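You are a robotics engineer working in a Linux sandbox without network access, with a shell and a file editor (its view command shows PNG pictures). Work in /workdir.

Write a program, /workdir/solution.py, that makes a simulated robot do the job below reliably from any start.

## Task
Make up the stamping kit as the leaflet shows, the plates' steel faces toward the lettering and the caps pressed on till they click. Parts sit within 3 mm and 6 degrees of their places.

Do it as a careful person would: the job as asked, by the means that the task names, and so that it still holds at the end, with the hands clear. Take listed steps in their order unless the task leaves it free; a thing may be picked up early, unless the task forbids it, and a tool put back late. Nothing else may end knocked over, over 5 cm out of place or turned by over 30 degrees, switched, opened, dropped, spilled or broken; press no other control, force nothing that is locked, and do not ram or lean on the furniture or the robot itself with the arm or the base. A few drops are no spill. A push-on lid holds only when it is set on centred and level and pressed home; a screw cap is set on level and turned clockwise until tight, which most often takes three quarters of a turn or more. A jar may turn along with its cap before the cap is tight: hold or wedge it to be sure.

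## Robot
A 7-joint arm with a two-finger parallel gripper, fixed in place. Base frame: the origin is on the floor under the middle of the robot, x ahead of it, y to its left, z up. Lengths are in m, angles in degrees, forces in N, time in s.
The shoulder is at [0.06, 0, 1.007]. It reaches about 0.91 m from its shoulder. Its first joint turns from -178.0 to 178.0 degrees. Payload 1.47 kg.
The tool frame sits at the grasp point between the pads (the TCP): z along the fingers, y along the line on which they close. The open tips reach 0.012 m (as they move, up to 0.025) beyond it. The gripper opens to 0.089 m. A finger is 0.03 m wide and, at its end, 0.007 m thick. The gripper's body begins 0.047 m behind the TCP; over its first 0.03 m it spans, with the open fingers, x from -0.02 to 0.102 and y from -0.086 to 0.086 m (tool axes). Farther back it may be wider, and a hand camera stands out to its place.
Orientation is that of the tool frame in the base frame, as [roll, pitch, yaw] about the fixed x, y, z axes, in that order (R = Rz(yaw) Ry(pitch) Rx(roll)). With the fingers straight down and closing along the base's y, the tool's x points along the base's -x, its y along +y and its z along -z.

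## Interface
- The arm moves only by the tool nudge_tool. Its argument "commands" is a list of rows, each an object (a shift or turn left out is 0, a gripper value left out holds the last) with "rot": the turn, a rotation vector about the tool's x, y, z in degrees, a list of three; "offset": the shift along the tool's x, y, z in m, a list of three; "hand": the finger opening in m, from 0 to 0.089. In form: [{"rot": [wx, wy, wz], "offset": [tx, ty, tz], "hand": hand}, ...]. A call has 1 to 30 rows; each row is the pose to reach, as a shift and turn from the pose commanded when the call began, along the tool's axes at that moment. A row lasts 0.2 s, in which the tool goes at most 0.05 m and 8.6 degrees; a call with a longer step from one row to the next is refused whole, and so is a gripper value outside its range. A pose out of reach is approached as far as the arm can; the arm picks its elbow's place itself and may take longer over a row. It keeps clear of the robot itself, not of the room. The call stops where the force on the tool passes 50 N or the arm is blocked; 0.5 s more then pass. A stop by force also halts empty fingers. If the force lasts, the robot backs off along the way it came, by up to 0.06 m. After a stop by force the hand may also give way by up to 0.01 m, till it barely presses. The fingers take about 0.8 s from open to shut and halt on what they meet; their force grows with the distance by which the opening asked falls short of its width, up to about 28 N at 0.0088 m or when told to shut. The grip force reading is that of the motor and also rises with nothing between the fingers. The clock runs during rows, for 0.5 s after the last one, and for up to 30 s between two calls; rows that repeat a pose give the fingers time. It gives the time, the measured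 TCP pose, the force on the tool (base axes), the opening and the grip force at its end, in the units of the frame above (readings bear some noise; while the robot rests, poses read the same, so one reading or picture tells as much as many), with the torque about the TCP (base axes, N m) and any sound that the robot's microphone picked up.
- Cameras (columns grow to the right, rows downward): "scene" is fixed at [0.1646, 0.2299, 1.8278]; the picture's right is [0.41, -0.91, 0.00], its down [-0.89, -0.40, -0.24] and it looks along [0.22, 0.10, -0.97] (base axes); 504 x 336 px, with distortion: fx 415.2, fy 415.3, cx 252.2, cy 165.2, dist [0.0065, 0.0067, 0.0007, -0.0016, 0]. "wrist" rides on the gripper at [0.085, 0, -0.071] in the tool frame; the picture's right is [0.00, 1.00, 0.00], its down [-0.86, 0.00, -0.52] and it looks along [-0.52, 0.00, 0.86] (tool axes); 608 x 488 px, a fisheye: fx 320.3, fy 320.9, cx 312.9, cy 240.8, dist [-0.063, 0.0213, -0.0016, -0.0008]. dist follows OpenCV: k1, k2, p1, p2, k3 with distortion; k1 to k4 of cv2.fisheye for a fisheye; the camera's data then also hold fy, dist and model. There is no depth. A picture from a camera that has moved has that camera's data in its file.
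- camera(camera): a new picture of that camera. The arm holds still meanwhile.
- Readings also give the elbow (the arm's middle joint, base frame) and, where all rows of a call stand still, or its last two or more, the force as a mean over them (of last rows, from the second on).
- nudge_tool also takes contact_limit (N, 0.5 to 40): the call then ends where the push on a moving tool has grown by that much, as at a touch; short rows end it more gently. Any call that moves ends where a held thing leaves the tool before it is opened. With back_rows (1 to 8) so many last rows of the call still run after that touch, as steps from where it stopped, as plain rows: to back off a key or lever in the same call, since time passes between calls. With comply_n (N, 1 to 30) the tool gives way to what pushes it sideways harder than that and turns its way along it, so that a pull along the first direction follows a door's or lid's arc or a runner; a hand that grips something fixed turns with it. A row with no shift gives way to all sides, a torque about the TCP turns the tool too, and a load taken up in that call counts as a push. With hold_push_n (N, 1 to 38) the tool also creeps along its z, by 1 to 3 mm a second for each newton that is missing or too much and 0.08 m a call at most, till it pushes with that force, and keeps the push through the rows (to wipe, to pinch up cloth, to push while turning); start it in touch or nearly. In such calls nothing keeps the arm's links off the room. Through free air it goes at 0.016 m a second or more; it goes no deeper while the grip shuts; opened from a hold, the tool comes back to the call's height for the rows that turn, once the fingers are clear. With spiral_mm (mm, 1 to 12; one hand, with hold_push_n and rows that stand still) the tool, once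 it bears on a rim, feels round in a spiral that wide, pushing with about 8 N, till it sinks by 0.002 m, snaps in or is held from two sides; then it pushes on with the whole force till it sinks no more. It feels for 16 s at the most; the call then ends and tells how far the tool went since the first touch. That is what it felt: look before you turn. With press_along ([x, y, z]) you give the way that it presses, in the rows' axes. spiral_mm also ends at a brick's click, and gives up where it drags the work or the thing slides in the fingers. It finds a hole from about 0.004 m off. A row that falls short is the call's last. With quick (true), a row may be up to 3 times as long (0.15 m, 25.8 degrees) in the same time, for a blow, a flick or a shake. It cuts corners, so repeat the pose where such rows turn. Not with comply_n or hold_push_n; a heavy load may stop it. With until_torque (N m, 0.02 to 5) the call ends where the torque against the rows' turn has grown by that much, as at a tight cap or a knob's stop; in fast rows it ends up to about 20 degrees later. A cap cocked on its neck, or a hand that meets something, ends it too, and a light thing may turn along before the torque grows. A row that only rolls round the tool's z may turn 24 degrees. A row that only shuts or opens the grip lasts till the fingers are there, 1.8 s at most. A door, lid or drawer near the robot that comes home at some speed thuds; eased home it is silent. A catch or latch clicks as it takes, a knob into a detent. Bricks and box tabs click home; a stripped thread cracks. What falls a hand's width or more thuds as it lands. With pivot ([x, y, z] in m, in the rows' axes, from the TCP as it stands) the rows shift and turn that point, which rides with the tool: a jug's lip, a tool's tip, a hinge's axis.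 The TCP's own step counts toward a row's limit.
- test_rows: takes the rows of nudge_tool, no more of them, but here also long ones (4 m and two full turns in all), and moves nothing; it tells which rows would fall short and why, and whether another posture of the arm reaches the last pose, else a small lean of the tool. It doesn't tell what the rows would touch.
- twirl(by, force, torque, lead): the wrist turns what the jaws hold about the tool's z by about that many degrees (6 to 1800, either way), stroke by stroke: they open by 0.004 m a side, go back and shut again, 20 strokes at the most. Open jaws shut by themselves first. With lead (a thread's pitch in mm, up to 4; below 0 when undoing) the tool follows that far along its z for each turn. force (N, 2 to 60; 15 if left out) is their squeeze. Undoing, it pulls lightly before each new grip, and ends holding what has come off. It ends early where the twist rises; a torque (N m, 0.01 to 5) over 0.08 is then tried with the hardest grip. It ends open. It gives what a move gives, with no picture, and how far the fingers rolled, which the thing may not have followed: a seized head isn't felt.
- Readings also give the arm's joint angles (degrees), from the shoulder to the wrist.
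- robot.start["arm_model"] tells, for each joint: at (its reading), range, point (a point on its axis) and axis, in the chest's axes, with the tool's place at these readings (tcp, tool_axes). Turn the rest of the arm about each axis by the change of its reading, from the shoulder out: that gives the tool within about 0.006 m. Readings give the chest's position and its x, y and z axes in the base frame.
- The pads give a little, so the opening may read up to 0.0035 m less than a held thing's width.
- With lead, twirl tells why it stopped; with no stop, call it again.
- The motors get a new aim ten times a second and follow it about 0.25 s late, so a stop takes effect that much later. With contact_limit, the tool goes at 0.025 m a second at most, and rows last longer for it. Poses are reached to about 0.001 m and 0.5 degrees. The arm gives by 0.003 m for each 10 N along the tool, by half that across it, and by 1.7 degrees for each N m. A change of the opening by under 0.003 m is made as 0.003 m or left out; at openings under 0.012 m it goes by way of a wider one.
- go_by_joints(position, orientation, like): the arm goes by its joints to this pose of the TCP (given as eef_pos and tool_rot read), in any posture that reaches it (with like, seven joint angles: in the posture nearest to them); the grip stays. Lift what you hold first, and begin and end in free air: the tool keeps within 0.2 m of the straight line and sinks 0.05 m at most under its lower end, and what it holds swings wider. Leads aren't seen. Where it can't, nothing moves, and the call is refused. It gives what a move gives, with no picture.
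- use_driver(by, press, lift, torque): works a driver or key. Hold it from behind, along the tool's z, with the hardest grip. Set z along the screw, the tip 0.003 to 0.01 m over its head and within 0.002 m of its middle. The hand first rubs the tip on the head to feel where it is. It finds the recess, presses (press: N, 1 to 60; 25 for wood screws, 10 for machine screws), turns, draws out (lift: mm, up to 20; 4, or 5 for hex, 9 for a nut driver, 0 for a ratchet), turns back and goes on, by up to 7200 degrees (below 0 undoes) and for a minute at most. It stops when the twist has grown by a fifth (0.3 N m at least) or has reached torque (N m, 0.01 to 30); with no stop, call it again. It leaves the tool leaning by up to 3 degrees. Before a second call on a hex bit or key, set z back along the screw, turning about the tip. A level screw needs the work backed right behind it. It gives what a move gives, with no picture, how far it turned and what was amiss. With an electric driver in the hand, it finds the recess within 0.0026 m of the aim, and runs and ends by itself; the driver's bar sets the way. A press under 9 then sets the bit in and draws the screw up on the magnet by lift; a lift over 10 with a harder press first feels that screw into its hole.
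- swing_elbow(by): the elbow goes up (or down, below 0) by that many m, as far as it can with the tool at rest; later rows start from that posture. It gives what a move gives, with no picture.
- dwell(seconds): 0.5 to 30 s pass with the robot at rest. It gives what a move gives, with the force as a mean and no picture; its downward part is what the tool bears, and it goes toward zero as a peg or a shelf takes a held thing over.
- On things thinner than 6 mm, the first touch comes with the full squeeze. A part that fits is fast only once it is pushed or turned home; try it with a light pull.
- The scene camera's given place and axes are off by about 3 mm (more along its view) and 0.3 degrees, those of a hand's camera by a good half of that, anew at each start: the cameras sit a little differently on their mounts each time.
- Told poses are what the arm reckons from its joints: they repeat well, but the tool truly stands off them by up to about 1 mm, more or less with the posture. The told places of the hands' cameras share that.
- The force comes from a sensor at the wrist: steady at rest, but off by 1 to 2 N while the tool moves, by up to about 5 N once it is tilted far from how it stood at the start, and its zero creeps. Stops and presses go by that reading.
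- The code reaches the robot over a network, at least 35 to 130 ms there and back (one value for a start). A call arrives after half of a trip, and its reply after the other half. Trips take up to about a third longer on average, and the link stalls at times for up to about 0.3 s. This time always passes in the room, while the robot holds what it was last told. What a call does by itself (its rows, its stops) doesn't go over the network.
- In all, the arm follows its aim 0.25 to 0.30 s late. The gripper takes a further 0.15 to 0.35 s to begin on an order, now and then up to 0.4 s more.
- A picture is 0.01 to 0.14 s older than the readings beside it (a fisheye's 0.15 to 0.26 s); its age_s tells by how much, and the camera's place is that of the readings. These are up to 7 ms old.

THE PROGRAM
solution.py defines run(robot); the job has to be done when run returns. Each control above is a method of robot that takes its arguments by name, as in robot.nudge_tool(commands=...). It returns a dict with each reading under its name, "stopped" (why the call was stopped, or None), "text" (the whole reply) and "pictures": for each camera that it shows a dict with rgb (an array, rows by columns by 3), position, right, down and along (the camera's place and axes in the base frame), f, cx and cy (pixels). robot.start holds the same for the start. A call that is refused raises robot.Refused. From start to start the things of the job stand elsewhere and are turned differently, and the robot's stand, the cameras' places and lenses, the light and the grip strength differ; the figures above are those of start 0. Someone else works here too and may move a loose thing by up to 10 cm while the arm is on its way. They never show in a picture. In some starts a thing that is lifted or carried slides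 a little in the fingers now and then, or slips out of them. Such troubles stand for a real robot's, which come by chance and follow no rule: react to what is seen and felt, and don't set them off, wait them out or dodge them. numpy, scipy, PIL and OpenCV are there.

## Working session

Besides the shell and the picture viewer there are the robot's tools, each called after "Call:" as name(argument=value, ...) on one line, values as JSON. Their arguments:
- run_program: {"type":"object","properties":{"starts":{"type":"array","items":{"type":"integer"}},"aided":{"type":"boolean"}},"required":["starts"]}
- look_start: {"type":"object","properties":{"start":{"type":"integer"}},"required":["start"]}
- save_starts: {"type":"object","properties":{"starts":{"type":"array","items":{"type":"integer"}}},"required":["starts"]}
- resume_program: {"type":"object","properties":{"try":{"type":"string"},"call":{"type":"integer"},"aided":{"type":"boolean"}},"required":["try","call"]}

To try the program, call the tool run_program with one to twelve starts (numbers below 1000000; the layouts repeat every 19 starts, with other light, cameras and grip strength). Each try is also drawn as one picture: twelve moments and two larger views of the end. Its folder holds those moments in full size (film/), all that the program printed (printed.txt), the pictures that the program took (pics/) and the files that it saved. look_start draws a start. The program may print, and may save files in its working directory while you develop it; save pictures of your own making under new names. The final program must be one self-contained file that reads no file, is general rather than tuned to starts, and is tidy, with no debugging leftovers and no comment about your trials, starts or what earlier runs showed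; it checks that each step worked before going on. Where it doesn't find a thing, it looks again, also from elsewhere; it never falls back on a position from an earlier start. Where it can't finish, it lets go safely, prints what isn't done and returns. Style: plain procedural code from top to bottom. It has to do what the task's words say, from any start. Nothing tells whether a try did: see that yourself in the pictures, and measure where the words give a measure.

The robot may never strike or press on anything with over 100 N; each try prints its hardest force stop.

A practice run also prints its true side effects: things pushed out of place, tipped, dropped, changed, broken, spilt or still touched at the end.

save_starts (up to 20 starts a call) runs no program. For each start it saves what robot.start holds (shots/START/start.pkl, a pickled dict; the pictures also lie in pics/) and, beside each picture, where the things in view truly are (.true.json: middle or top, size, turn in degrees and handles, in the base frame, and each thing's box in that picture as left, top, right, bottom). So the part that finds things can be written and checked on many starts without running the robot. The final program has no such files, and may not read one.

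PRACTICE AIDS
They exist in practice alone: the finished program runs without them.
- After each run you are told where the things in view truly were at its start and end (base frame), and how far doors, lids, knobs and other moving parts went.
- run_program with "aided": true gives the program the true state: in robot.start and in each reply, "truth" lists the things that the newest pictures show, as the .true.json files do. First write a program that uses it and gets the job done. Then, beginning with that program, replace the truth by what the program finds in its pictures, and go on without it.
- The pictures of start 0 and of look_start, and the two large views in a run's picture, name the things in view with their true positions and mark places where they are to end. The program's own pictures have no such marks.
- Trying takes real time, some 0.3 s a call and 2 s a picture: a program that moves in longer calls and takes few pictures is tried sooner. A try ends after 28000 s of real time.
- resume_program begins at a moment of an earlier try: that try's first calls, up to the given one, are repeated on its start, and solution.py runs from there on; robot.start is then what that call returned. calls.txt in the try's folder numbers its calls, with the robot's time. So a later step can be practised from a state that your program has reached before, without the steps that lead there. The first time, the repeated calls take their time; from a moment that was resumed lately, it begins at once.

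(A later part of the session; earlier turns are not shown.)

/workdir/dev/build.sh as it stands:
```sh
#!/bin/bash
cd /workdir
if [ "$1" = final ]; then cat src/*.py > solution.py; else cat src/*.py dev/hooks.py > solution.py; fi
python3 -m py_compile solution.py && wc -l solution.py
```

```bash
cd /workdir && cat dev/hooks.py; cat dev/exp_drop.py; cat dev/exp_lay.py; cat dev/flatplan.py
```

```text
# ================= dev hooks (not part of the final program)
import pickle, time, traceback, sys
np.set_printoptions(suppress=True,linewidth=200,precision=1)
DEV=dict(log=[],truth=[],out=open('trace.txt','w'),t=0,ctx=[],brief=[],calls=0,pics=0,last=None)
NAMES={'silicone head':('head','rose'),'stamper cap':('cap','white'),'plain scraper':('scraper','orange'),'yellow backed plate':('plate','gold')}
def kc(t):
    n=t['name']; return NAMES.get(n) or (n.split()[-1],n.split()[0])
def say(*a): print('%6.1f'%DEV['t'],' '*len(DEV['ctx']),*a,file=DEV['out'],flush=True)
def true_of(part):
    c=[t for t in DEV['truth'] if kc(t)==(part['kind'],part['colour'])]
    t=min(c,key=lambda t:np.linalg.norm(part['p']-t['centre'])) if c else None
    return None if t and part['kind'] in ('head','cap') and np.linalg.norm(part['p']-t['centre'])>.03 else t
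def desc(part,frame=None):
    if part is None: return 'None'
    s='%s %s [%.3f %.3f %.3f] tilt %.0f m %.2f n %d'%(part['colour'],part['kind'],*part['p'],tilt(part),part.get('match',0),part.get('seen',0)); t=true_of(part)
    if t:
        e=(part['p']-t['centre'])*1e3
        s+=' | err %s true tilt %d'%(e if frame is None else e@frame,t['tilt'])
        if part['kind'] in FLAT: s+=' dyaw %.0f'%((bearing(part['R'][:,0])-t['yaw']+180)%360-180)
    return s
def keep(r):
    new=r.get('truth') or []
    if 'pictures' in r and r['pictures']: DEV['recent']=(DEV.get('recent',[])+[new])[-4:]
    names={u['name'] for u in new}; multi=('silicone head','stamper cap')
    out=list(new)+[t for t in DEV['truth'] if t['name'] not in names and t['name'] not in multi]
    for T in DEV.get('recent',[])[::-1]:
        out+=[t for t in T if t['name'] in multi and all(u['name']!=t['name'] or np.linalg.norm(np.subtract(u['centre'],t['centre']))>.02 for u in out)]
    DEV['truth']=out
class Spy:
    def __init__(s,r): s.r=r; s.start=r.start; s.Refused=r.Refused
    def __getattr__(s,n):
        def f(**k):
            DEV['calls']+=1
            try: r=getattr(s.r,n)(**k)
            except s.r.Refused as e: say('REFUSED',n,e); DEV['brief'].append('refused'); raise
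            keep(r); DEV['t']=r.get('time_s',DEV['t']); DEV['last']=r
            if n=='camera':
                DEV['pics']+=1
                DEV['log'].append(('/'.join(DEV['ctx']),dict(pictures=r['pictures'],tcp=(arm['p'],arm['R']),gap=arm['gap'],truth=list(DEV['truth']),held=arm['held'] and {k:v for k,v in arm['held'].items()},t=DEV['t'])))
            elif r['stopped'] or r.get('heard') or 'spiral_mm' in k or k.get('hold_push_n') in (4.5,9):
                extra=[l for l in r['text'].split('\n') if l.strip() and not l.startswith(('time_s','eef_pos','tool_rot','ft_','finger_','joint','elbow','chest','truth'))]
                st=(r['stopped'] or '')
                say('call',DEV['calls'],{a:b for a,b in k.items() if a not in('commands','press_along')},'z %.4f'%r['eef_pos'][2],'F',r['ft_force'],r.get('heard') or '',' '.join(extra)[:300] if 'as much as was asked' not in st else 'touch')
                if 'spiral_mm' in k: DEV['brief'].append('spiral')
                elif k.get('hold_push_n') in (4.5,9): DEV['brief'].append('push')
                if st and 'as much as was asked' not in st and 'spiral_mm' not in k: DEV['brief'].append('STOP(%s)'%st[:25])
                if r.get('heard') and r['heard']!='snap': DEV['brief'].append('HEARD(%s)'%r['heard'])
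            return r
        return f
def wrap(name,after=None,before=None,quiet=False):
    g=globals(); f=g[name]
    def w(*a,**k):
        if before: before(*a,**k)
        DEV['ctx'].append(name); t0=time.process_time()
        try: out=f(*a,**k)
        finally: DEV['ctx'].pop()
        if after: after(out,*a,**k)
        return out
    g[name]=w
def true_caddy():
    c=[t for t in DEV['truth'] if 'caddy' in t['name']]
    return c[0] if c else None
def caddy_err(frame=np.eye(3)):
    c=true_caddy(); w=world['caddy']
    return 'm %.2f'%w['match']+(' err %s dyaw %.1f'%((w['p']-c['centre'])*1e3@frame,(bearing(w['R'][:,0])-c['yaw']+180)%360-180) if c else '')
def a_survey(ok):
    say('SURVEY',ok,'mount',world['mount']*1e3,'caddy',caddy_err(),'leaflet %.2f'%world['leaflet']['match'],'mats',len(world['mats']),'heaps',len(world['heaps']),'parts',len(world['parts']),'set',len(world['set']))
    DEV['brief'].append('S%d'%(len(world['parts'])+len(world['set'])+bool(arm['held'])))
    for p in world['parts']:
        t=true_of(p)
        if (t and (np.linalg.norm(p['p']-t['centre'])>.004 or abs(tilt(p)-t['tilt'])>15)) or p['match']<.45: say('   ',desc(p))
    DEV['log'].append(('world',pickle.loads(pickle.dumps(world))))
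wrap('survey',a_survey); wrap('first_look',lambda ok:say('first look',ok,'mount',world['mount']*1e3))
wrap('examine',lambda ok,part,w:(say('examine',ok,desc(part)),ok or DEV['brief'].append('noexam')))
wrap('vanished',lambda v,part,views:v and say('vanished',desc(part)))
def lean_of(R): return 'head %.0f tilt %.0f'%(bearing(R[:,0]),angle(R[:,2],-UP))
def a_plan(o,part,k):
    say('plan %.1f'%o[0],o[1] and (lean_of(o[1][1]),'open %.3f w %.3f'%o[1][2:],o[2] is not None and np.round(o[2],3).tolist(),lean_of(o[3])))
    if o[0]==np.inf: DEV['brief'].append('NOPLAN')
    elif o[2] is not None: DEV['brief'].append('stage')
    elif part['kind'] in FLAT and (o[1][3]>.01 or tilt(part)>15): DEV['brief'].append('%s(t%.0f,c%.0f)'%('edge' if o[1][3]>.01 else 'face',tilt(part),o[0]))
wrap('plan_round',a_plan); wrap('plan_flat',a_plan)
def b_feel(): DEV['before']=arm['held']['p'].copy()
wrap('feel_foot',lambda o:arm['held'] and say('feel',(arm['held']['p']-DEV['before'])*1e3),b_feel)
wrap('pick',lambda ok,part,*a:(say('pick',ok,'gap',arm['gap'],desc(carried(),arm['R']) if arm['held'] else desc(part)),ok or DEV['brief'].append('nopick')))
wrap('travel',lambda ok,p,R,*a:ok or (say('travel failed',np.round(p,3).tolist(),lean_of(R),np.round(arm['p'],3).tolist()),DEV['brief'].append('notravel')))
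wrap('swing_to',lambda ok,*a:len(DEV['ctx'])>1 and (say('swing_to',ok),DEV['brief'].append('swing')))
def a_aim(ok,k,least):
    s=''
    if arm['held']:
        s=desc(carried(),arm['R']); c=true_caddy()
        t=true_of(carried())
        if t and np.linalg.norm(carried()['p']-t['centre'])>.0035: DEV['brief'].append('SLID%s'%((t['centre']-carried()['p'])@arm['R']*1e3).round())
        if KIT[k][0] in('head','cap'): s+=' || '+desc(world['set'][k%3],arm['R']).split('|')[-1]
    say('aim',ok,'caddy',caddy_err(arm['R']),'held',s)
wrap('take_aim',a_aim)
wrap('insert',lambda ok,*a:(say('insert',ok),ok or DEV['brief'].append('noinsert')))
wrap('put_down',lambda o,*a:say('put_down held',bool(arm['held']),desc(world['parts'][-1]) if world['parts'] else ''))
wrap('put_aside',lambda o:DEV['brief'].append('aside'))
wrap('confirm',lambda o,k,st:(say('confirm',desc(world['set'].get(k))),k in world['set'] or DEV['brief'].append('noconfirm')))
wrap('press_cap',lambda o,k:(say('press',arm['clicked']),arm['clicked'] or DEV['brief'].append('NOCLICK')))
wrap('look_closely'); wrap('inspect',lambda o:(say('inspect',len(world['set'])),len(world['set'])==17 or DEV['brief'].append('REDO')))
wrap('drift',lambda o,*a:say('drift',o if o is None else o*1e3))
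wrap('do_step',lambda ok,k:ok or DEV['brief'].append('FAILED'),lambda k:(say('=== step',k,KIT[k][:2],'call',DEV['calls']),DEV['brief'].append('|%d'%k)))
def verdict():
    c=true_caddy()
    if not c: return
    F=turn('z',c['yaw']); bad=[]; worst=0
    for k,(kind,colour,x,y) in enumerate(KIT):
        s=new_part(kind,colour,np.array(c['centre'])+F@[x,y,CADDY[2]/2-DEPTH],F); s['p'][2]+=SEATING[kind][0]+s['size'][2]/2
        t=true_of(s)
        if ONLY and k not in ONLY: continue
        if not t: (kind in('head','cap') or bad.append('%d?'%k)); continue
        e=(t['centre']-s['p'])@F*1e3; dy=(t['yaw']-c['yaw']+180)%360-180 if kind in FLAT else 0
        say('final',k,kind,e,t['tilt'],dy); worst=max(worst,np.linalg.norm(e))
        if np.linalg.norm(e)>2.8 or t['tilt']>5 or abs(dy)>5: bad.append('%d:%s/%d/%d'%(k,e,t['tilt'],dy))
    print('VERDICT','ok' if not bad else bad[:4],'worst %.1f'%worst)
ONLY=None
if ONLY:
    real_step=do_step
    def do_step(k): return real_step(k) if k in ONLY else True
real_run=run
def run(robot):
    keep(robot.start); t0=time.process_time(); t1=time.time()
    try: real_run(Spy(robot))
    except Exception:
        traceback.print_exc(file=DEV['out']); "SystemError" in traceback.format_exc() or print(traceback.format_exc()[-600:])
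    b=' '.join(DEV['brief']); import re; b=re.sub(r'(\|\d+ )+(?=\|)','',b)
    say(b); print(b.replace('push push','pp').replace('push','p').replace('stopped in row ','')); verdict(); print('cpu %.0f real %.0f sim %.0f calls %d pics %d'%(time.process_time()-t0,time.time()-t1,DEV['t'],DEV['calls'],DEV['pics']))
    pickle.dump(DEV['log'],open('log.pkl','wb')); DEV['out'].close()

# ---- experiment: drop a flat on its way
RNG=np.random.default_rng(int(time.time()*1e3)%100000)
DROP=dict(step=int(RNG.choice([13,14,15,16])),rows=int(RNG.integers(2,9)),armed=False,done=False)
ONLY=list(range(13,DROP['step']+1))
real_step=do_step
def do_step(k):
    DROP['armed']=k==DROP['step']
    return real_step(k) if k in ONLY else True
real_nudge=nudge
def nudge(rows,**o):
    if DROP['armed'] and not DROP['done'] and arm['held'] and 'insert' in DEV['ctx'] and len(rows)>DROP['rows']:
        DROP['done']=True; n=DROP['rows']
        rows=rows[:n-1]+[dict(r,hand=0.012) for r in rows[n-1:n+2]]
        real_nudge(rows); say('DROPPED',DROP,arm['p']*1e3); real_nudge([{'hand':0.0}]); real_nudge([{}]*10); arm['stopped']='dropped'
        if STOP_AFTER_DROP:
            survey(); name=KIT[DROP['step']][:2]
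            t=[t for t in DEV['truth'] if kc(t)==name][0]; print(name,DROP['rows'],t['centre'],t['tilt'],t['yaw'])
            look_closely(block(t['centre'],np.eye(3),[.05,.05,.02]),3,.22)
            raise SystemError('end')
        return
    real_nudge(rows,**o)
STOP_AFTER_DROP=True

# ---- experiment: lay flats down, look, and try edge pinches
RNG=np.random.default_rng(int(time.time()*1e3)%100000)
def tr(name): return [t for t in DEV['truth'] if kc(t)==name][0]
def lay(k,where,side):
    part=locate(k,False); cost,grasp,R=plan_seating(part,seat_of(k)); assert pick(part,*grasp)
    c=world['caddy']
    if where=='caddy': spot=placed(c,np.array([-.06,-.035*side,.015])); yaw=bearing(c['R'][:,0])
    else:
        big=dict(part,size=np.array([.1,.1,.01])); places=GRID[::4,::4].reshape(-1,2)
        room=np.min([spacing(t,places) for t in solids()+world['mats']+world['shunned']],0); bare=cv2.blur(world['bare'],(45,45))[cell_of(places)]
        r=np.linalg.norm(places,axis=1); hull=cv2.convexHull(np.float32(np.vstack([placed(t,corners(t['size']))[:,:2] for t in world['mats']+world['heaps']+[c,world['leaflet']]])))
        ins=np.array([cv2.pointPolygonTest(hull,q,True) for q in places.tolist()])
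        behind=(places-world['leaflet']['p'][:2])@unit(world['leaflet']['R'][:2,1])>-.15
        sc=np.minimum(room,.085)+np.minimum(ins,0)*.5+.2*bare-abs(r-.55)*.05-behind
        spot=np.r_[places[sc.argmax()],world['table']]; yaw=bearing(spot)+RNG.uniform(-60,60)
        world['shunned'].append(block(spot,np.eye(3),[.13,.13,.02])); spot=spot-turn('z',yaw)[:,1]*.037*side
    Rp=turn('z',yaw)@turn('x',-25*side); p=spot+Rp[:,2]*part['size'][2]/2+.004*UP; Rt=Rp@arm['held']['R'].T
    if postures((p-Rt@arm['held']['p'])[None],Rt[None])[1][0]==np.inf:
        Rp=Rp@turn('z',180); Rt=Rp@arm['held']['R'].T
    travel(p-Rt@arm['held']['p'],Rt); arm['held']=None; grip(.03); back_off(.06); nudge([{}]*5); world['stale']=False
    look(); t=tr(KIT[k][:2]); print('laid',k,where,t['centre'],t['tilt'],t['yaw'])
    look_closely(block(t['centre'],np.eye(3),[.05,.05,.02]),3,.22)
def pinch(k,lean,along):
    t=tr(KIT[k][:2]); size=FLAT[KIT[k][0]]; w=size[2]; c=np.array(t['centre']); best=None
    if abs(t['tilt']-90)>3: return
    for hd in (t['yaw'],t['yaw']+180):
      for sg in (1,-1):
        R=tool_frame(hd,sg*lean); R2=tool_frame(hd,sg*(lean-90)); d=turn('z',hd)[:,0]
        low=min((placed(b,corners(b['size']))@R.T)[:,2].min() for b in finger_blocks(w+.009)[:1])
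        tipc=tip_reach(w)*R[:,2]+(.011*sg*-R[:,0] if lean else 0)*(-1)
        p=c-sg*d*along-tipc*[1,1,0]; p[2]=c[2]-size[1]/2-low
        cost=judge(p[None]+.003*UP,R[None],w+.009,solids())[0]+postures((p*[1,1,0]+.93*UP)[None],R2[None])[1][0]+(sg>0)*3
        if cost<np.inf and (best is None or cost<best[0]): best=(cost,p,R,R2)
    if best is None: print('no pinch',k,lean); return
    _,p,R,R2=best
    travel(p+.03*UP,R,w+.009); settle(p+.03*UP,R); move(p+.008*UP,R,step=.01); move(p-.006*UP,R,step=.002,contact_limit=2.5); z=arm['p'][2]
    q=np.r_[p[:2],z-(tip_reach(w)-tip_reach(arm['gap']))*R[2,2]]; move(q,R); settle(q,R); grip(0); g=arm['gap']; F=DEV['last']['ft_force']
    move(q+.04*UP,R,step=.005); g1=arm['gap']; look(); t1=tr(KIT[k][:2])
    hp=(c-q)@R; move(q*[1,1,0]+.93*UP,R); move(q*[1,1,0]+.93*UP,R2); look(); t2=tr(KIT[k][:2]); e=(t2['centre']-arm['p'])@arm['R']-hp
    print('pinch',k,lean,along,'dz %.1f gap %.4f %.4f %.4f Fz %.1f'%((z-p[2])*1e3,g,g1,arm['gap'],F[2]),'lift %.0f'%((t1['centre'][2]-c[2])*1e3),'err',e*1e3)
    move(q*[1,1,0]+.93*UP,R); move(q+.01*UP,R); move(q,R,step=.002,contact_limit=3); grip(w+.012); move(q+.06*UP,R); look()
def make_up_kit():
    lay(13,'table',RNG.choice([1,-1])); lay(14,'caddy',RNG.choice([1,-1])); lay(15,'table',RNG.choice([1,-1])); lay(16,'table',1)
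    keepp=list(world['parts']); survey(); world['parts']=keepp
    for k,lean,along in ((14,45,0),(13,30,0),(13,45,.03),(15,45,0),(16,30,0),(16,45,0)): pinch(k,lean,along)
    raise SystemError('end')
def verdict(): pass
import os; os.environ['OMP_NUM_THREADS']=os.environ['OPENBLAS_NUM_THREADS']='1'
exec(open('/workdir/dev/survtest.py').read().split("if __name__")[0])
cv2.setNumThreads(1)
import re,multiprocessing as mp
def one(a):
    name,far,near,T,W=a
    setup(name,far,W); world.update(W); world['doubts']=[]; world['parts']=[]; t0=time.process_time()
    V=[mk(r) for r in far+near[:3]]; blank_leaflet(V); out=[]
    for k in range(13): world['set'][k]=seat_of(k)
    for k in range(13,17):
        if k in world['set']: continue
        p=find_flat(V,*KIT[k][:2]); t=true_near(T,p)
        if np.linalg.norm(p['p']-t['centre'])>.02: continue
        if t['tilt']<7 and abs(t['centre'][2]-.748-p['size'][2]/2)<.002: p=dict(truepart(t),match=1)
        above=min(foot(p)-world['table']-np.array([0,MAT,.03]),key=abs); p['p'][2]-=above*(abs(above)<.004)
        world['parts'].append(p)
    for k in range(13,17):
        c=[p for p in world['parts'] if name_of(p)==KIT[k][:2]]
        if not c: continue
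        part=c[0]; o='  %d'%k
        for it in range(4):
            t0=time.process_time(); cost,g,p,R=plan_flat(part,k); o+=' | t%.0f c%.0f %.0fs'%(tilt(part),cost,time.process_time()-t0)
            if cost==np.inf: break
            o+=' %.0f>%.0f o%.0f w%.0f %s'%(angle(g[1][:,2],-UP),angle(R[:,2],-UP),g[2]*1e3,g[3]*1e3,'slot' if p is None else 'mat')
            M=R@g[1].T
            if p is None:
                st=np.round(world['caddy']['R'].T@M@part['R']); e=seat_of(k,st); part.update(p=e['p'],R=e['R'])
                if abs(st[2,2])>.5: o+=' at %s'%(((g[0]+TIP*g[1][:,2]-c0)@R0*1e3).round() if it==0 and 0 else ''); break
            else: part['p']=p+M@(part['p']-g[0]); part['R']=M@part['R']
        out.append(o); forget(part); world['set'][k]=seat_of(k)
    return name+'\n'+'\n'.join(out)
jobs=(a for a in surveys() if re.search(sys.argv[1],a[0]) and '#' in a[0])
with mp.Pool(2) as P:
    for o in P.imap(one,jobs):
        if o: print(o,flush=True)
```

```bash
cd /workdir && dev/build.sh
```

```text
1655 solution.py
```

Call:
run_program(starts=[95,102,103,104,106,107], aided=true)

```text
start 95: the program ran to its end; ended at 1432 s after 791 calls; force stops 0; side effects: none; picture: runs/020_start95/film.png
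truly, at the start (base frame, m): stamping caddy middle [0.467, 0.304, 0.755], turned 50.0 degrees; teal stamper barrel middle [0.741, 0.191, 0.768], turned -139.0 degrees; silicone head middle [0.607, 0.159, 0.761], turned -131.0 degrees; purple stamper barrel middle [0.765, 0.143, 0.768], turned -45.0 degrees; silicone head middle [0.61, 0.029, 0.753], turned -41.0 degrees; pink stamper barrel middle [0.68, 0.228, 0.768], turned -45.0 degrees; silicone head middle [0.677, 0.055, 0.761], turned -45.0 degrees; white mini polish middle [0.432, 0.477, 0.754], turned -140.0 degrees; gold mini polish middle [0.201, 0.709, 0.754], turned 59.0 degrees; red mini polish middle [0.259, 0.486, 0.777], turned -20.0 degrees; green mini polish middle [0.199, 0.501, 0.777], turned -45.0 degrees; blue backed plate middle [0.298, 0.567, 0.785], turned -45.0 degrees; yellow backed plate middle [0.346, 0.615, 0.785], turned -45.0 degrees; red backed plate middle [0.322, 0.591, 0.785], turned -45.0 degrees; plain scraper middle [0.274, 0.543, 0.773], turned -45.0 degrees; stamper cap middle [0.575, 0.086, 0.759], turned 32.0 degrees
truly, at the end (base frame, m): stamping caddy middle [0.467, 0.304, 0.755], turned 50.0 degrees; teal stamper barrel middle [0.45, 0.349, 0.774], turned -41.0 degrees; purple stamper barrel middle [0.483, 0.387, 0.774], turned -19.0 degrees; pink stamper barrel middle [0.515, 0.425, 0.774], turned -29.0 degrees; white mini polish middle [0.502, 0.28, 0.783], turned -39.0 degrees; gold mini polish middle [0.529, 0.311, 0.783], turned -9.0 degrees; red mini polish middle [0.555, 0.343, 0.783], turned -2.0 degrees; green mini polish middle [0.582, 0.373, 0.783], turned -68.0 degrees; blue backed plate middle [0.373, 0.285, 0.791], turned 50.0 degrees; yellow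 backed plate middle [0.397, 0.264, 0.791], turned 49.0 degrees; red backed plate middle [0.421, 0.244, 0.791], turned 49.0 degrees; plain scraper middle [0.443, 0.205, 0.779], turned 49.0 degrees; stamper cap middle [0.515, 0.425, 0.8], turned 63.0 degrees; stamper cap middle [0.483, 0.387, 0.8], turned -12.0 degrees; stamper cap middle [0.45, 0.349, 0.8], turned 41.0 degrees
The kit is made up.
S17 |5 stage |8 stage |9 stage |10 stage stage p |16 STOP(5: the hel) nopick S17 p
VERDICT ok worst 2.2
cpu 123 real 1637 sim 1432 calls 791 pics 135

start 102: the program ran to its end; ended at 1434 s after 829 calls; force stops 0; side effects: none; picture: runs/020_start102/film.png
truly, at the start (base frame, m): stamping caddy middle [0.494, -0.14, 0.755], turned -91.0 degrees; teal stamper barrel middle [0.56, -0.359, 0.768], turned 47.0 degrees; silicone head middle [0.361, -0.488, 0.753], turned 93.0 degrees; purple stamper barrel middle [0.506, -0.499, 0.768], turned -176.0 degrees; silicone head middle [0.424, -0.434, 0.761], turned -87.0 degrees; pink stamper barrel middle [0.425, -0.351, 0.768], turned -115.0 degrees; silicone head middle [0.427, -0.494, 0.761], turned -87.0 degrees; white mini polish middle [0.436, 0.087, 0.777], turned -12.0 degrees; gold mini polish middle [0.398, 0.287, 0.754], turned 177.0 degrees; red mini polish middle [0.378, -0.006, 0.753], turned -2.0 degrees; green mini polish middle [0.398, 0.166, 0.777], turned -93.0 degrees; blue backed plate middle [0.514, 0.138, 0.785], turned -93.0 degrees; yellow backed plate middle [0.582, 0.135, 0.785], turned -93.0 degrees; red backed plate middle [0.548, 0.136, 0.785], turned -93.0 degrees; plain scraper middle [0.48, 0.139, 0.773], turned -93.0 degrees; stamper cap middle [0.485, -0.345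, 0.762], turned 67.0 degrees
truly, at the end (base frame, m): stamping caddy middle [0.494, -0.14, 0.755], turned -91.0 degrees; teal stamper barrel middle [0.537, -0.164, 0.774], turned 92.0 degrees; purple stamper barrel middle [0.535, -0.214, 0.774], turned 139.0 degrees; pink stamper barrel middle [0.535, -0.264, 0.774], turned 164.0 degrees; white mini polish middle [0.453, -0.143, 0.783], turned -46.0 degrees; gold mini polish middle [0.452, -0.184, 0.783], turned 118.0 degrees; red mini polish middle [0.452, -0.225, 0.783], turned 122.0 degrees; green mini polish middle [0.451, -0.266, 0.783], turned 153.0 degrees; blue backed plate middle [0.555, -0.065, 0.791], turned -91.0 degrees; yellow backed plate middle [0.523, -0.066, 0.791], turned -91.0 degrees; red backed plate middle [0.492, -0.065, 0.791], turned -91.0 degrees; plain scraper middle [0.45, -0.05, 0.779], turned -91.0 degrees; stamper cap middle [0.535, -0.264, 0.8], turned 53.0 degrees; stamper cap middle [0.537, -0.164, 0.8], turned -151.0 degrees; stamper cap middle [0.535, -0.214, 0.8], turned -43.0 degrees; stamping kit leaflet middle [0.729, -0.058, 0.873], turned -91.0 degrees
The kit is made up.
S17 |5 stage STOP(5: the hel) nopick S17 |6 p |7 p |8 p |10 stage |11 stage |16 REDO |15 swing S17 SLID[ 2.  0. 14.]
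VERDICT ok worst 2.3
cpu 130 real 1693 sim 1434 calls 829 pics 147

start 103: the program ran to its end; ended at 1243 s after 740 calls; force stops 0; side effects: none; picture: runs/020_start103/film.png
truly, at the start (base frame, m): stamping caddy middle [0.44, -0.095, 0.755], turned -90.0 degrees; teal stamper barrel middle [0.492, -0.38, 0.768], turned -90.0 degrees; silicone head middle [0.331, -0.287, 0.761], turned 139.0 degrees; purple stamper barrel middle [0.492, -0.44, 0.768], turned -90.0 degrees; silicone head middle [0.266, -0.384, 0.754], turned -100.0 degrees; pink stamper barrel middle [0.492, -0.32, 0.768], turned -90.0 degrees; silicone head middle [0.342, -0.453, 0.761], turned -40.0 degrees; white mini polish middle [0.323, 0.056, 0.769], turned 85.0 degrees; gold mini polish middle [0.405, 0.349, 0.754], turned -16.0 degrees; red mini polish middle [0.389, 0.145, 0.777], turned 97.0 degrees; green mini polish middle [0.34, 0.217, 0.777], turned -90.0 degrees; blue backed plate middle [0.457, 0.194, 0.785], turned -90.0 degrees; yellow backed plate middle [0.525, 0.193, 0.785], turned -90.0 degrees; red backed plate middle [0.491, 0.194, 0.785], turned -90.0 degrees; plain scraper middle [0.423, 0.194, 0.773], turned -90.0 degrees; stamper cap middle [0.43, -0.32, 0.762], turned -90.0 degrees
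truly, at the end (base frame, m): stamping caddy middle [0.44, -0.095, 0.755], turned -90.0 degrees; pink stamper barrel middle [0.482, -0.219, 0.774], turned -164.0 degrees; white mini polish middle [0.399, -0.1, 0.783], turned 72.0 degrees; gold mini polish middle [0.399, -0.14, 0.783], turned -80.0 degrees; red mini polish middle [0.399, -0.181, 0.783], turned -16.0 degrees; green mini polish middle [0.398, -0.221, 0.783], turned 147.0 degrees; blue backed plate middle [0.5, -0.019, 0.791], turned -90.0 degrees; yellow backed plate middle [0.467, -0.02, 0.791], turned -90.0 degrees; red backed plate middle [0.436, -0.02, 0.791], turned -90.0 degrees; plain scraper middle [0.394, -0.006, 0.779], turned -90.0 degrees; stamper cap middle [0.482, -0.169, 0.8], turned -133.0 degrees; stamper cap middle [0.482, -0.118, 0.8], turned -104.0 degrees; stamper cap middle [0.482, -0.219, 0.8], turned 16.0 degrees; stamping kit leaflet middle [0.705, -0.132, 0.873], turned -80.0 degrees; parts board middle [0.425, 0.194, 0.751], turned -90.0 degrees; parts board middle [0.43, -0.38, 0.744], turned -90.0 degrees
The kit is made up.
S17 |1 SLID[ 1.  0. -3.] |4 nopick S17 |5 stage |6 p |8 stage p |10 stage |11 p |16 REDO |14
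VERDICT ok worst 1.4
cpu 124 real 1469 sim 1243 calls 740 pics 129

start 104: the program ran to its end; ended at 1215 s after 699 calls; force stops 0; side effects: none; picture: runs/020_start104/film.png
truly, at the start (base frame, m): stamping caddy middle [0.45, 0.264, 0.755], turned 34.0 degrees; teal stamper barrel middle [0.687, 0.15, 0.768], turned -45.0 degrees; silicone head middle [0.495, 0.052, 0.753], turned 35.0 degrees; purple stamper barrel middle [0.73, 0.107, 0.768], turned -45.0 degrees; silicone head middle [0.565, 0.053, 0.761], turned 132.0 degrees; pink stamper barrel middle [0.645, 0.192, 0.768], turned -45.0 degrees; silicone head middle [0.626, 0.028, 0.761], turned -126.0 degrees; white mini polish middle [0.225, 0.466, 0.777], turned 137.0 degrees; gold mini polish middle [0.135, 0.533, 0.777], turned -106.0 degrees; red mini polish middle [0.32, 0.418, 0.769], turned -62.0 degrees; green mini polish middle [0.163, 0.478, 0.777], turned -39.0 degrees; blue backed plate middle [0.255, 0.554, 0.785], turned -39.0 degrees; yellow backed plate middle [0.298, 0.606, 0.785], turned -39.0 degrees; red backed plate middle [0.277, 0.58, 0.785], turned -39.0 degrees; plain scraper middle [0.234, 0.527, 0.773], turned -39.0 degrees; stamper cap middle [0.573, 0.156, 0.762], turned 44.0 degrees
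truly, at the end (base frame, m): stamping caddy middle [0.45, 0.264, 0.755], turned 34.0 degrees; teal stamper barrel middle [0.446, 0.311, 0.774], turned 37.0 degrees; purple stamper barrel middle [0.487, 0.34, 0.774], turned -22.0 degrees; pink stamper barrel middle [0.528, 0.368, 0.774], turned -54.0 degrees; white mini polish middle [0.478, 0.232, 0.783], turned 128.0 degrees; gold mini polish middle [0.512, 0.255, 0.783], turned -158.0 degrees; red mini polish middle [0.546, 0.278, 0.783], turned -81.0 degrees; green mini polish middle [0.578, 0.301, 0.783], turned -78.0 degrees; blue backed plate middle [0.355, 0.271, 0.791], turned 34.0 degrees; yellow backed plate middle [0.373, 0.245, 0.791], turned 34.0 degrees; red backed plate middle [0.392, 0.218, 0.791], turned 34.0 degrees; plain scraper middle [0.403, 0.175, 0.779], turned 35.0 degrees; stamper cap middle [0.487, 0.34, 0.8], turned 65.0 degrees; stamper cap middle [0.446, 0.311, 0.8], turned -24.0 degrees; stamper cap middle [0.528, 0.368, 0.8], turned -160.0 degrees; parts board middle [0.643, 0.106, 0.744], turned -45.0 degrees
The kit is made up.
S17 |5 stage stage |8 stage |13 p |16
VERDICT ok worst 1.8
cpu 115 real 1437 sim 1215 calls 699 pics 113

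start 106: the program ran to its end; ended at 1231 s after 723 calls; force stops 0; side effects: none; picture: runs/020_start106/film.png
truly, at the start (base frame, m): stamping caddy middle [0.465, -0.096, 0.755], turned -7.0 degrees; teal stamper barrel middle [0.542, -0.43, 0.768], turned -90.0 degrees; silicone head middle [0.415, -0.345, 0.761], turned -136.0 degrees; purple stamper barrel middle [0.57, -0.519, 0.768], turned -74.0 degrees; silicone head middle [0.333, -0.438, 0.753], turned 3.0 degrees; pink stamper barrel middle [0.553, -0.381, 0.768], turned 5.0 degrees; silicone head middle [0.418, -0.49, 0.761], turned -90.0 degrees; white mini polish middle [0.394, 0.057, 0.777], turned -39.0 degrees; gold mini polish middle [0.417, 0.207, 0.777], turned 139.0 degrees; red mini polish middle [0.497, 0.006, 0.754], turned -122.0 degrees; green mini polish middle [0.396, 0.149, 0.777], turned -80.0 degrees; blue backed plate middle [0.516, 0.146, 0.785], turned -80.0 degrees; yellow backed plate middle [0.583, 0.157, 0.785], turned -80.0 degrees; red backed plate middle [0.549, 0.152, 0.785], turned -80.0 degrees; plain scraper middle [0.482, 0.14, 0.773], turned -80.0 degrees; stamper cap middle [0.496, -0.337, 0.762], turned 99.0 degrees
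truly, at the end (base frame, m): stamping caddy middle [0.465, -0.096, 0.755], turned -7.0 degrees; pink stamper barrel middle [0.593, -0.07, 0.774], turned 34.0 degrees; white mini polish middle [0.465, -0.138, 0.783], turned -68.0 degrees; gold mini polish middle [0.506, -0.142, 0.783], turned 99.0 degrees; red mini polish middle [0.546, -0.148, 0.783], turned -60.0 degrees; green mini polish middle [0.586, -0.153, 0.783], turned -111.0 degrees; blue backed plate middle [0.398, -0.027, 0.791], turned -7.0 degrees; yellow backed plate middle [0.394, -0.059, 0.791], turned -7.0 degrees; red backed plate middle [0.39, -0.091, 0.791], turned -7.0 degrees; plain scraper middle [0.37, -0.131, 0.779], turned -7.0 degrees; stamper cap middle [0.544, -0.063, 0.8], turned 129.0 degrees; stamper cap middle [0.494, -0.057, 0.8], turned -51.0 degrees; stamper cap middle [0.593, -0.07, 0.8], turned 115.0 degrees; parts board middle [0.484, 0.141, 0.751], turned -80.0 degrees; stamping kit leaflet middle [0.762, -0.122, 0.873], turned -95.0 degrees
The kit is made up.
S17 |5 stage stage |11 stage stage p |16
VERDICT ok worst 1.6
cpu 102 real 1399 sim 1231 calls 723 pics 117

start 107: the program ran to its end; ended at 1162 s after 688 calls; force stops 0; side effects: none; picture: runs/020_start107/film.png
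truly, at the start (base frame, m): stamping caddy middle [0.542, 0.182, 0.755], turned 141.0 degrees; teal stamper barrel middle [0.793, 0.044, 0.768], turned -45.0 degrees; silicone head middle [0.665, -0.098, 0.753], turned 141.0 degrees; purple stamper barrel middle [0.85, 0.017, 0.768], turned 118.0 degrees; silicone head middle [0.706, -0.044, 0.761], turned -45.0 degrees; pink stamper barrel middle [0.721, 0.066, 0.768], turned 22.0 degrees; silicone head middle [0.729, -0.114, 0.761], turned -40.0 degrees; white mini polish middle [0.296, 0.31, 0.777], turned 34.0 degrees; gold mini polish middle [0.217, 0.39, 0.777], turned -60.0 degrees; red mini polish middle [0.456, 0.334, 0.769], turned -19.0 degrees; green mini polish middle [0.278, 0.358, 0.777], turned -43.0 degrees; blue backed plate middle [0.375, 0.428, 0.785], turned -43.0 degrees; yellow backed plate middle [0.421, 0.478, 0.785], turned -43.0 degrees; red backed plate middle [0.398, 0.453, 0.785], turned -43.0 degrees; plain scraper middle [0.351, 0.403, 0.773], turned -43.0 degrees; stamper cap middle [0.754, -0.001, 0.762], turned 79.0 degrees
truly, at the end (base frame, m): stamping caddy middle [0.542, 0.182, 0.755], turned 141.0 degrees; pink stamper barrel middle [0.42, 0.227, 0.774], turned -24.0 degrees; white mini polish middle [0.566, 0.216, 0.783], turned -49.0 degrees; gold mini polish middle [0.534, 0.243, 0.783], turned -162.0 degrees; red mini polish middle [0.503, 0.269, 0.783], turned 159.0 degrees; green mini polish middle [0.47, 0.294, 0.783], turned -145.0 degrees; blue backed plate middle [0.563, 0.088, 0.791], turned 141.0 degrees; yellow backed plate middle [0.584, 0.113, 0.791], turned 141.0 degrees; red backed plate middle [0.603, 0.139, 0.791], turned 141.0 degrees; plain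 scraper middle [0.641, 0.162, 0.779], turned 141.0 degrees; stamper cap middle [0.42, 0.227, 0.8], turned 37.0 degrees; stamper cap middle [0.498, 0.164, 0.8], turned -2.0 degrees; stamper cap middle [0.458, 0.196, 0.8], turned -29.0 degrees; parts board middle [0.353, 0.405, 0.751], turned -43.0 degrees
The kit is made up.
S17 |5 stage |6 p |11 stage |15 SLID[-1.  0.  4.] |16 p REDO |14
VERDICT ok worst 1.7
cpu 98 real 1416 sim 1162 calls 688 pics 112
```

```bash
cd /workdir && cat dev/tr.sh; W=230 dev/tr.sh 020_start95 '/=== step 13/,0'
```

```text
#!/bin/bash
# tr.sh run_glob awk_range
cut -c1-${W:-175} /workdir/runs/$1/trace.txt | sed -E 's/ +/ /g; s/0\.0419+6?/0.042/; s/mean force: \[[^]]*\]//; s/the tool went since the first touch/went/; s/true tilt/tt/g' | awk "$2"
1047.5 === step 13 ('plate', 'blue') call 597
1061.0 examine True blue plate [0.297 0.568 0.784] tilt 1 m 0.70 n 129 | err [-0.6 0.7 -0.6] tt 0 dyaw -0
1061.0 plan 2.2 ('head -45 tilt 1', 'open 0.018 w 0.003', False, 'head 50 tilt 0')
1076.3 drift [-0. -0.1 -0. ]
1084.3 pick True gap 0.0029 blue plate [0.299 0.567 0.825] tilt 1 m 0.70 n 129 | err [-1.3 0.6 1.4] tt 1 dyaw 1
1091.8 aim True caddy m 0.70 err [-0.2 -0.9 0.8] dyaw -0.1 held blue plate [0.379 0.279 0.833] tilt 0 m 0.70 n 129 | err [-0.2 -1. 0.8] tt 1 dyaw 0
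1096.0 call 619 {'contact_limit': 2.5} z 0.8467 F [0.8, 0.4, 0.3] touch
1097.2 feel [0. 0. 0.2]
1104.7 call 623 {'contact_limit': 2.5} z 0.8308 F [0.7, 0.4, 0.5] touch
1108.2 confirm blue plate [0.371 0.284 0.790] tilt 0 m 0.79 n 97 | err [-2.3 -1. -0.8] tt 0 dyaw -0
1108.2 insert True
1108.2 === step 14 ('plate', 'gold') call 627
1123.8 examine True gold plate [0.345 0.615 0.784] tilt 0 m 0.88 n 129 | err [-1.6 0.4 -0.7] tt 0 dyaw 0
1123.8 plan 3.3 ('head -45 tilt 0', 'open 0.018 w 0.003', False, 'head 50 tilt 0')
1132.9 drift [-0.2 0.1 -0. ]
1141.0 pick True gap 0.0029 gold plate [0.346 0.615 0.825] tilt 1 m 0.88 n 129 | err [-1.1 0.9 0.3] tt 1 dyaw 0
1149.0 aim True caddy m 0.71 err [-0.6 -0.9 0.8] dyaw -0.1 held gold plate [0.404 0.258 0.833] tilt 0 m 0.88 n 129 | err [ 0.1 -1.3 -0.3] tt 0 dyaw 1
1153.1 call 648 {'contact_limit': 2.5} z 0.8455 F [1.2, 0.7, 0.1] touch
1154.3 feel [-0. -0. 0.6]
1164.6 call 655 {'contact_limit': 2.5} z 0.8293 F [0.9, 0.6, -0.2] touch
1168.1 confirm gold plate [0.394 0.263 0.790] tilt 0 m 0.65 n 65 | err [-3.5 -1.1 -0.8] tt 0 dyaw 1
1168.1 insert True
1168.1 === step 15 ('plate', 'red') call 659
1185.3 examine True red plate [0.322 0.591 0.784] tilt 1 m 0.86 n 128 | err [-0.5 0.3 -0.5] tt 0 dyaw 0
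1185.3 plan 1.7 ('head -45 tilt 1', 'open 0.018 w 0.003', False, 'head 50 tilt 0')
1199.9 drift [-0.1 0. -0. ]
1208.0 pick True gap 0.0029 red plate [0.321 0.591 0.825] tilt 1 m 0.86 n 128 | err [-1.1 0.8 0.3] tt 0 dyaw 0
1216.8 aim True caddy m 0.62 err [-0.8 -1.1 0.8] dyaw 0.0 held red plate [0.429 0.237 0.834] tilt 0 m 0.86 n 128 | err [-0.4 -0.9 0.7] tt 0 dyaw 0
1221.1 call 683 {'contact_limit': 2.5} z 0.8467 F [1.2, 0.5, 0.7] touch
1222.4 feel [0. 0. 0.3]
1230.5 call 688 {'contact_limit': 2.5} z 0.8312 F [0.8, 0.3, 1.0] touch
1234.6 confirm red plate [0.419 0.242 0.790] tilt 0 m 0.52 n 65 | err [-2.4 -2.1 -0.8] tt 0 dyaw 1
1234.6 insert True
1234.6 === step 16 ('scraper', 'orange') call 692
1249.0 examine True orange scraper [0.273 0.543 0.772] tilt 1 m 0.97 n 83 | err [-1.1 -0.1 -0.8] tt 0 dyaw 0
1249.0 plan 5.4 ('head -45 tilt 1', 'open 0.017 w 0.002', False, 'head 50 tilt 0')
1264.1 drift [-0.1 -0. 0. ]
1272.0 call 710 {} z 0.8407 F [1.1, 0.6, 0.3] stopped in row 5: the held thing left the tool; the commanded pose is now the measured one
1272.0 pick False gap 0.0 orange scraper [0.273 0.543 0.772] tilt 1 m 0.97 n 83 | err [-1.2 0.9 -0.8] tt 0 dyaw 0
1333.6 SURVEY True mount [ 1. 1.1 -3.8 3.1 6.9 3.3] caddy m 0.46 err [ 0.1 -0.3 -0.8] dyaw -0.2 leaflet 0.80 mats 2 heaps 1 parts 1 set 16
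1350.7 examine True orange scraper [0.272 0.542 0.772] tilt 0 m 0.94 n 82 | err [-1.8 -0.2 -0.7] tt 0 dyaw -0
1350.7 plan 5.1 ('head -45 tilt 0', 'open 0.017 w 0.002', False, 'head 50 tilt 0')
1366.3 drift [-0.1 0. 0. ]
1373.6 pick True gap 0.0021 orange scraper [0.272 0.542 0.812] tilt 0 m 0.94 n 82 | err [-1.3 1.5 0.5] tt 0 dyaw 1
1382.6 aim True caddy m 0.68 err [-0.8 -1.4 0.8] dyaw -0.2 held orange scraper [0.453 0.198 0.822] tilt 0 m 0.94 n 82 | err [ 0.3 -1.1 0. ] tt 1 dyaw 1
1386.7 call 766 {'contact_limit': 2.5} z 0.8221 F [0.9, 0.6, 1.0] touch
1388.0 feel [ 0. -0. 0.8]
1395.7 call 773 {'contact_limit': 2.5} z 0.8214 F [1.1, 0.9, 0.0] touch
1398.0 call 774 {'hold_push_n': 4.5} z 0.8065 F [1.0, 0.9, 0.1] 
1401.5 confirm orange scraper [0.441 0.204 0.778] tilt 0 m 0.90 n 39 | err [-1.6 -1.2 -0.8] tt 0 dyaw 1
1401.5 insert True
1427.2 inspect 17
1432.0 S17 |5 stage |8 stage |9 stage |10 stage stage push |16 STOP(stopped in row 5: the hel) nopick S17 push
1432.0 final 0 barrel [-0.6 -0.1 0. ] 0 0
1432.0 final 1 barrel [-0.4 -0.9 0. ] 0 0
1432.0 final 2 barrel [-0.8 -1. 0. ] 0 0
1432.0 final 3 head [-1.2 0.7 0. ] 0 0
1432.0 final 4 head [-0.4 -0.9 0. ] 0 0
1432.0 final 5 head [-1.5 -1.6 0. ] 0 0
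1432.0 final 8 cap [-0.8 -1. 0. ] 0 0
1432.0 final 9 polish [-0.2 -0.2 0. ] 0 0
1432.0 final 10 polish [-0.2 -1. 0. ] 0 0
1432.0 final 11 polish [ 0. -0.3 0. ] 0 0
1432.0 final 12 polish [-0.6 -1.7 0. ] 0 0
1432.0 final 13 plate [ 0. -0.2 0. ] 0 0.0
1432.0 final 14 plate [-0.6 -0.1 0. ] 0 -1.0
1432.0 final 15 plate [-0.5 1. 0. ] 0 -1.0
1432.0 final 16 scraper [-1.3 1.3 0. ] 0 -1.0
```

```bash
cd /workdir && W=230 dev/tr.sh 020_start102 '/=== step 15/,0'
```

```text
1158.1 === step 15 ('plate', 'red') call 671
1171.8 examine True red plate [0.549 0.136 0.785] tilt 1 m 0.88 n 129 | err [ 0.8 -0.3 0.4] tt 0 dyaw 0
1171.8 plan 1.9 ('head 87 tilt 1', 'open 0.018 w 0.003', False, 'head 89 tilt 0')
1179.6 drift [-0.1 -0.1 0. ]
1187.9 pick True gap 0.0029 red plate [0.548 0.136 0.825] tilt 1 m 0.88 n 129 | err [-0.1 0.1 -0.3] tt 1 dyaw 0
1192.7 aim True caddy m 0.65 err [-0.5 0.3 -0.3] dyaw 0.2 held red plate [0.480 -0.066 0.835] tilt 0 m 0.88 n 129 | err [-0.9 -0.5 -0.7] tt 1 dyaw 0
1196.9 call 692 {'contact_limit': 2.5} z 0.8471 F [0.2, 0.9, -0.2] touch
1198.2 feel [-0. 0. 0.4]
1208.1 call 699 {'contact_limit': 2.5} z 0.8307 F [0.5, 0.6, -0.3] touch
1211.7 confirm red plate [0.492 -0.068 0.791] tilt 0 m 0.70 n 97 | err [ 0.3 -2.4 0.3] tt 0 dyaw 0
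1211.7 insert True
1211.7 === step 16 ('scraper', 'orange') call 703
1226.0 examine True orange scraper [0.480 0.139 0.773] tilt 1 m 0.90 n 82 | err [0.1 0. 0.4] tt 0 dyaw 0
1226.0 plan 5.1 ('head 87 tilt 1', 'open 0.017 w 0.002', False, 'head 89 tilt 0')
1234.6 drift [-0.1 -0.1 0. ]
1243.0 pick True gap 0.0019 orange scraper [0.480 0.139 0.813] tilt 1 m 0.90 n 82 | err [-1. 0.6 -0.3] tt 1 dyaw 0
1246.7 aim True caddy m 0.68 err [-0.7 0.7 -0.3] dyaw 0.2 held orange scraper [0.438 -0.050 0.824] tilt 0 m 0.90 n 82 | err [-0.3 -0.2 -0.4] tt 1 dyaw 0
1251.2 call 724 {'contact_limit': 2.5} z 0.8232 F [0.1, 0.6, 0.0] touch
1252.4 feel [ 0. -0. 0.1]
1262.5 call 731 {'contact_limit': 2.5} z 0.8070 F [0.2, 0.7, -0.3] touch
1266.4 confirm orange scraper [0.450 -0.051 0.779] tilt 0 m 0.95 n 59 | err [-0.1 -1.2 0.3] tt 0 dyaw 0
1266.4 insert True
1286.5 inspect 15
1286.5 === step 14 ('plate', 'gold') call 747
1299.5 examine True gold plate [0.524 -0.066 0.792] tilt 0 m 0.84 n 124 | err [ 0.8 -0.2 1. ] tt 0 dyaw 0
1299.5 === step 15 ('plate', 'red') call 753
1321.8 examine True red plate [0.489 -0.066 0.792] tilt 5 m 0.79 n 191 | err [-0.2 -0.3 0.9] tt 5 dyaw 0
1321.8 plan 3.0 ('head -91 tilt 5', 'open 0.018 w 0.003', False, 'head -91 tilt 0')
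1332.2 drift [ 0. -0. 0.]
1340.5 pick True gap 0.0029 red plate [0.489 -0.066 0.832] tilt 5 m 0.79 n 191 | err [ 0.7 0.4 -0.7] tt 5 dyaw -0
1343.1 aim False caddy m 0.45 err [ 0.3 -0.9 -0.3] dyaw 0.3 held red plate [0.481 -0.066 0.835] tilt 0 m 0.79 n 191 | err [ 1. -0. -1.1] tt 1 dyaw 0
1393.8 swing_to True
1407.5 SURVEY True mount [ 0.2 1. -3.5 -0.2 0.6 -2.8] caddy m 0.50 err [ 0.7 -0.1 0.3] dyaw 0.3 leaflet 0.84 mats 2 heaps 1 parts 0 set 16
1412.8 aim True caddy m 0.42 err [-0. -0.9 -0.3] dyaw 0.3 held red plate [0.481 -0.065 0.836] tilt 0 m 0.79 n 191 | err [ -1.6 -0. -13.6] tt 10 dyaw -0
1414.7 call 817 {'contact_limit': 2.5} z 0.8708 F [-0.1, 0.3, 0.2] touch
1416.0 feel [ 0. 0.1 23.5]
1426.0 call 824 {'contact_limit': 2.5} z 0.8548 F [0.0, 0.4, -0.2] touch
1429.5 confirm red plate [0.492 -0.063 0.791] tilt 0 m 0.87 n 65 | err [0.4 1.6 0.3] tt 0 dyaw 0
1429.5 insert True
1434.3 S17 |5 stage STOP(stopped in row 5: the hel) nopick S17 |6 push |7 push |8 push |10 stage |11 stage |16 REDO |15 swing S17 SLID[ 2. 0. 14.]
1434.3 final 0 barrel [-0.9 1.4 0. ] 0 0
1434.3 final 1 barrel [-1. 0.3 0. ] 0 0
1434.3 final 2 barrel [-1. 1.2 0. ] 0 0
1434.3 final 3 head [-1.9 1.4 0. ] 0 0
1434.3 final 4 head [-1. 0.3 0. ] 0 0
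1434.3 final 5 head [-1. 1.2 0. ] 0 0
1434.3 final 8 cap [-1. 1.2 0. ] 0 0
1434.3 final 9 polish [-0.6 1.1 0. ] 0 0
1434.3 final 10 polish [-0.7 0.8 0. ] 0 0
1434.3 final 11 polish [-0.7 1.5 0. ] 0 0
1434.3 final 12 polish [-0.7 1.2 0. ] 0 0
1434.3 final 13 plate [-1.1 -0.3 0. ] 0 0.0
1434.3 final 14 plate [ 0.5 -0.3 0. ] 0 0.0
1434.3 final 15 plate [0. 1. 0.] 0 0.0
1434.3 final 16 scraper [0.8 1. 0. ] 0 0.0
```

```bash
cd /workdir && grep -h "aim " runs/020_*/trace.txt | awk '{print $6}' | sort -n | awk '{a[NR]=$1} END{print NR, a[1],a[2],a[3],a[4],a[5],a[10],a[int(NR/2)]}'; dev/build.sh; sed 's/^STOP_AFTER_DROP=True/STOP_AFTER_DROP=False/' dev/exp_drop.py >> solution.py
```

```text
105 0.42 0.45 0.52 0.57 0.57 0.64 0.71
1655 solution.py
```

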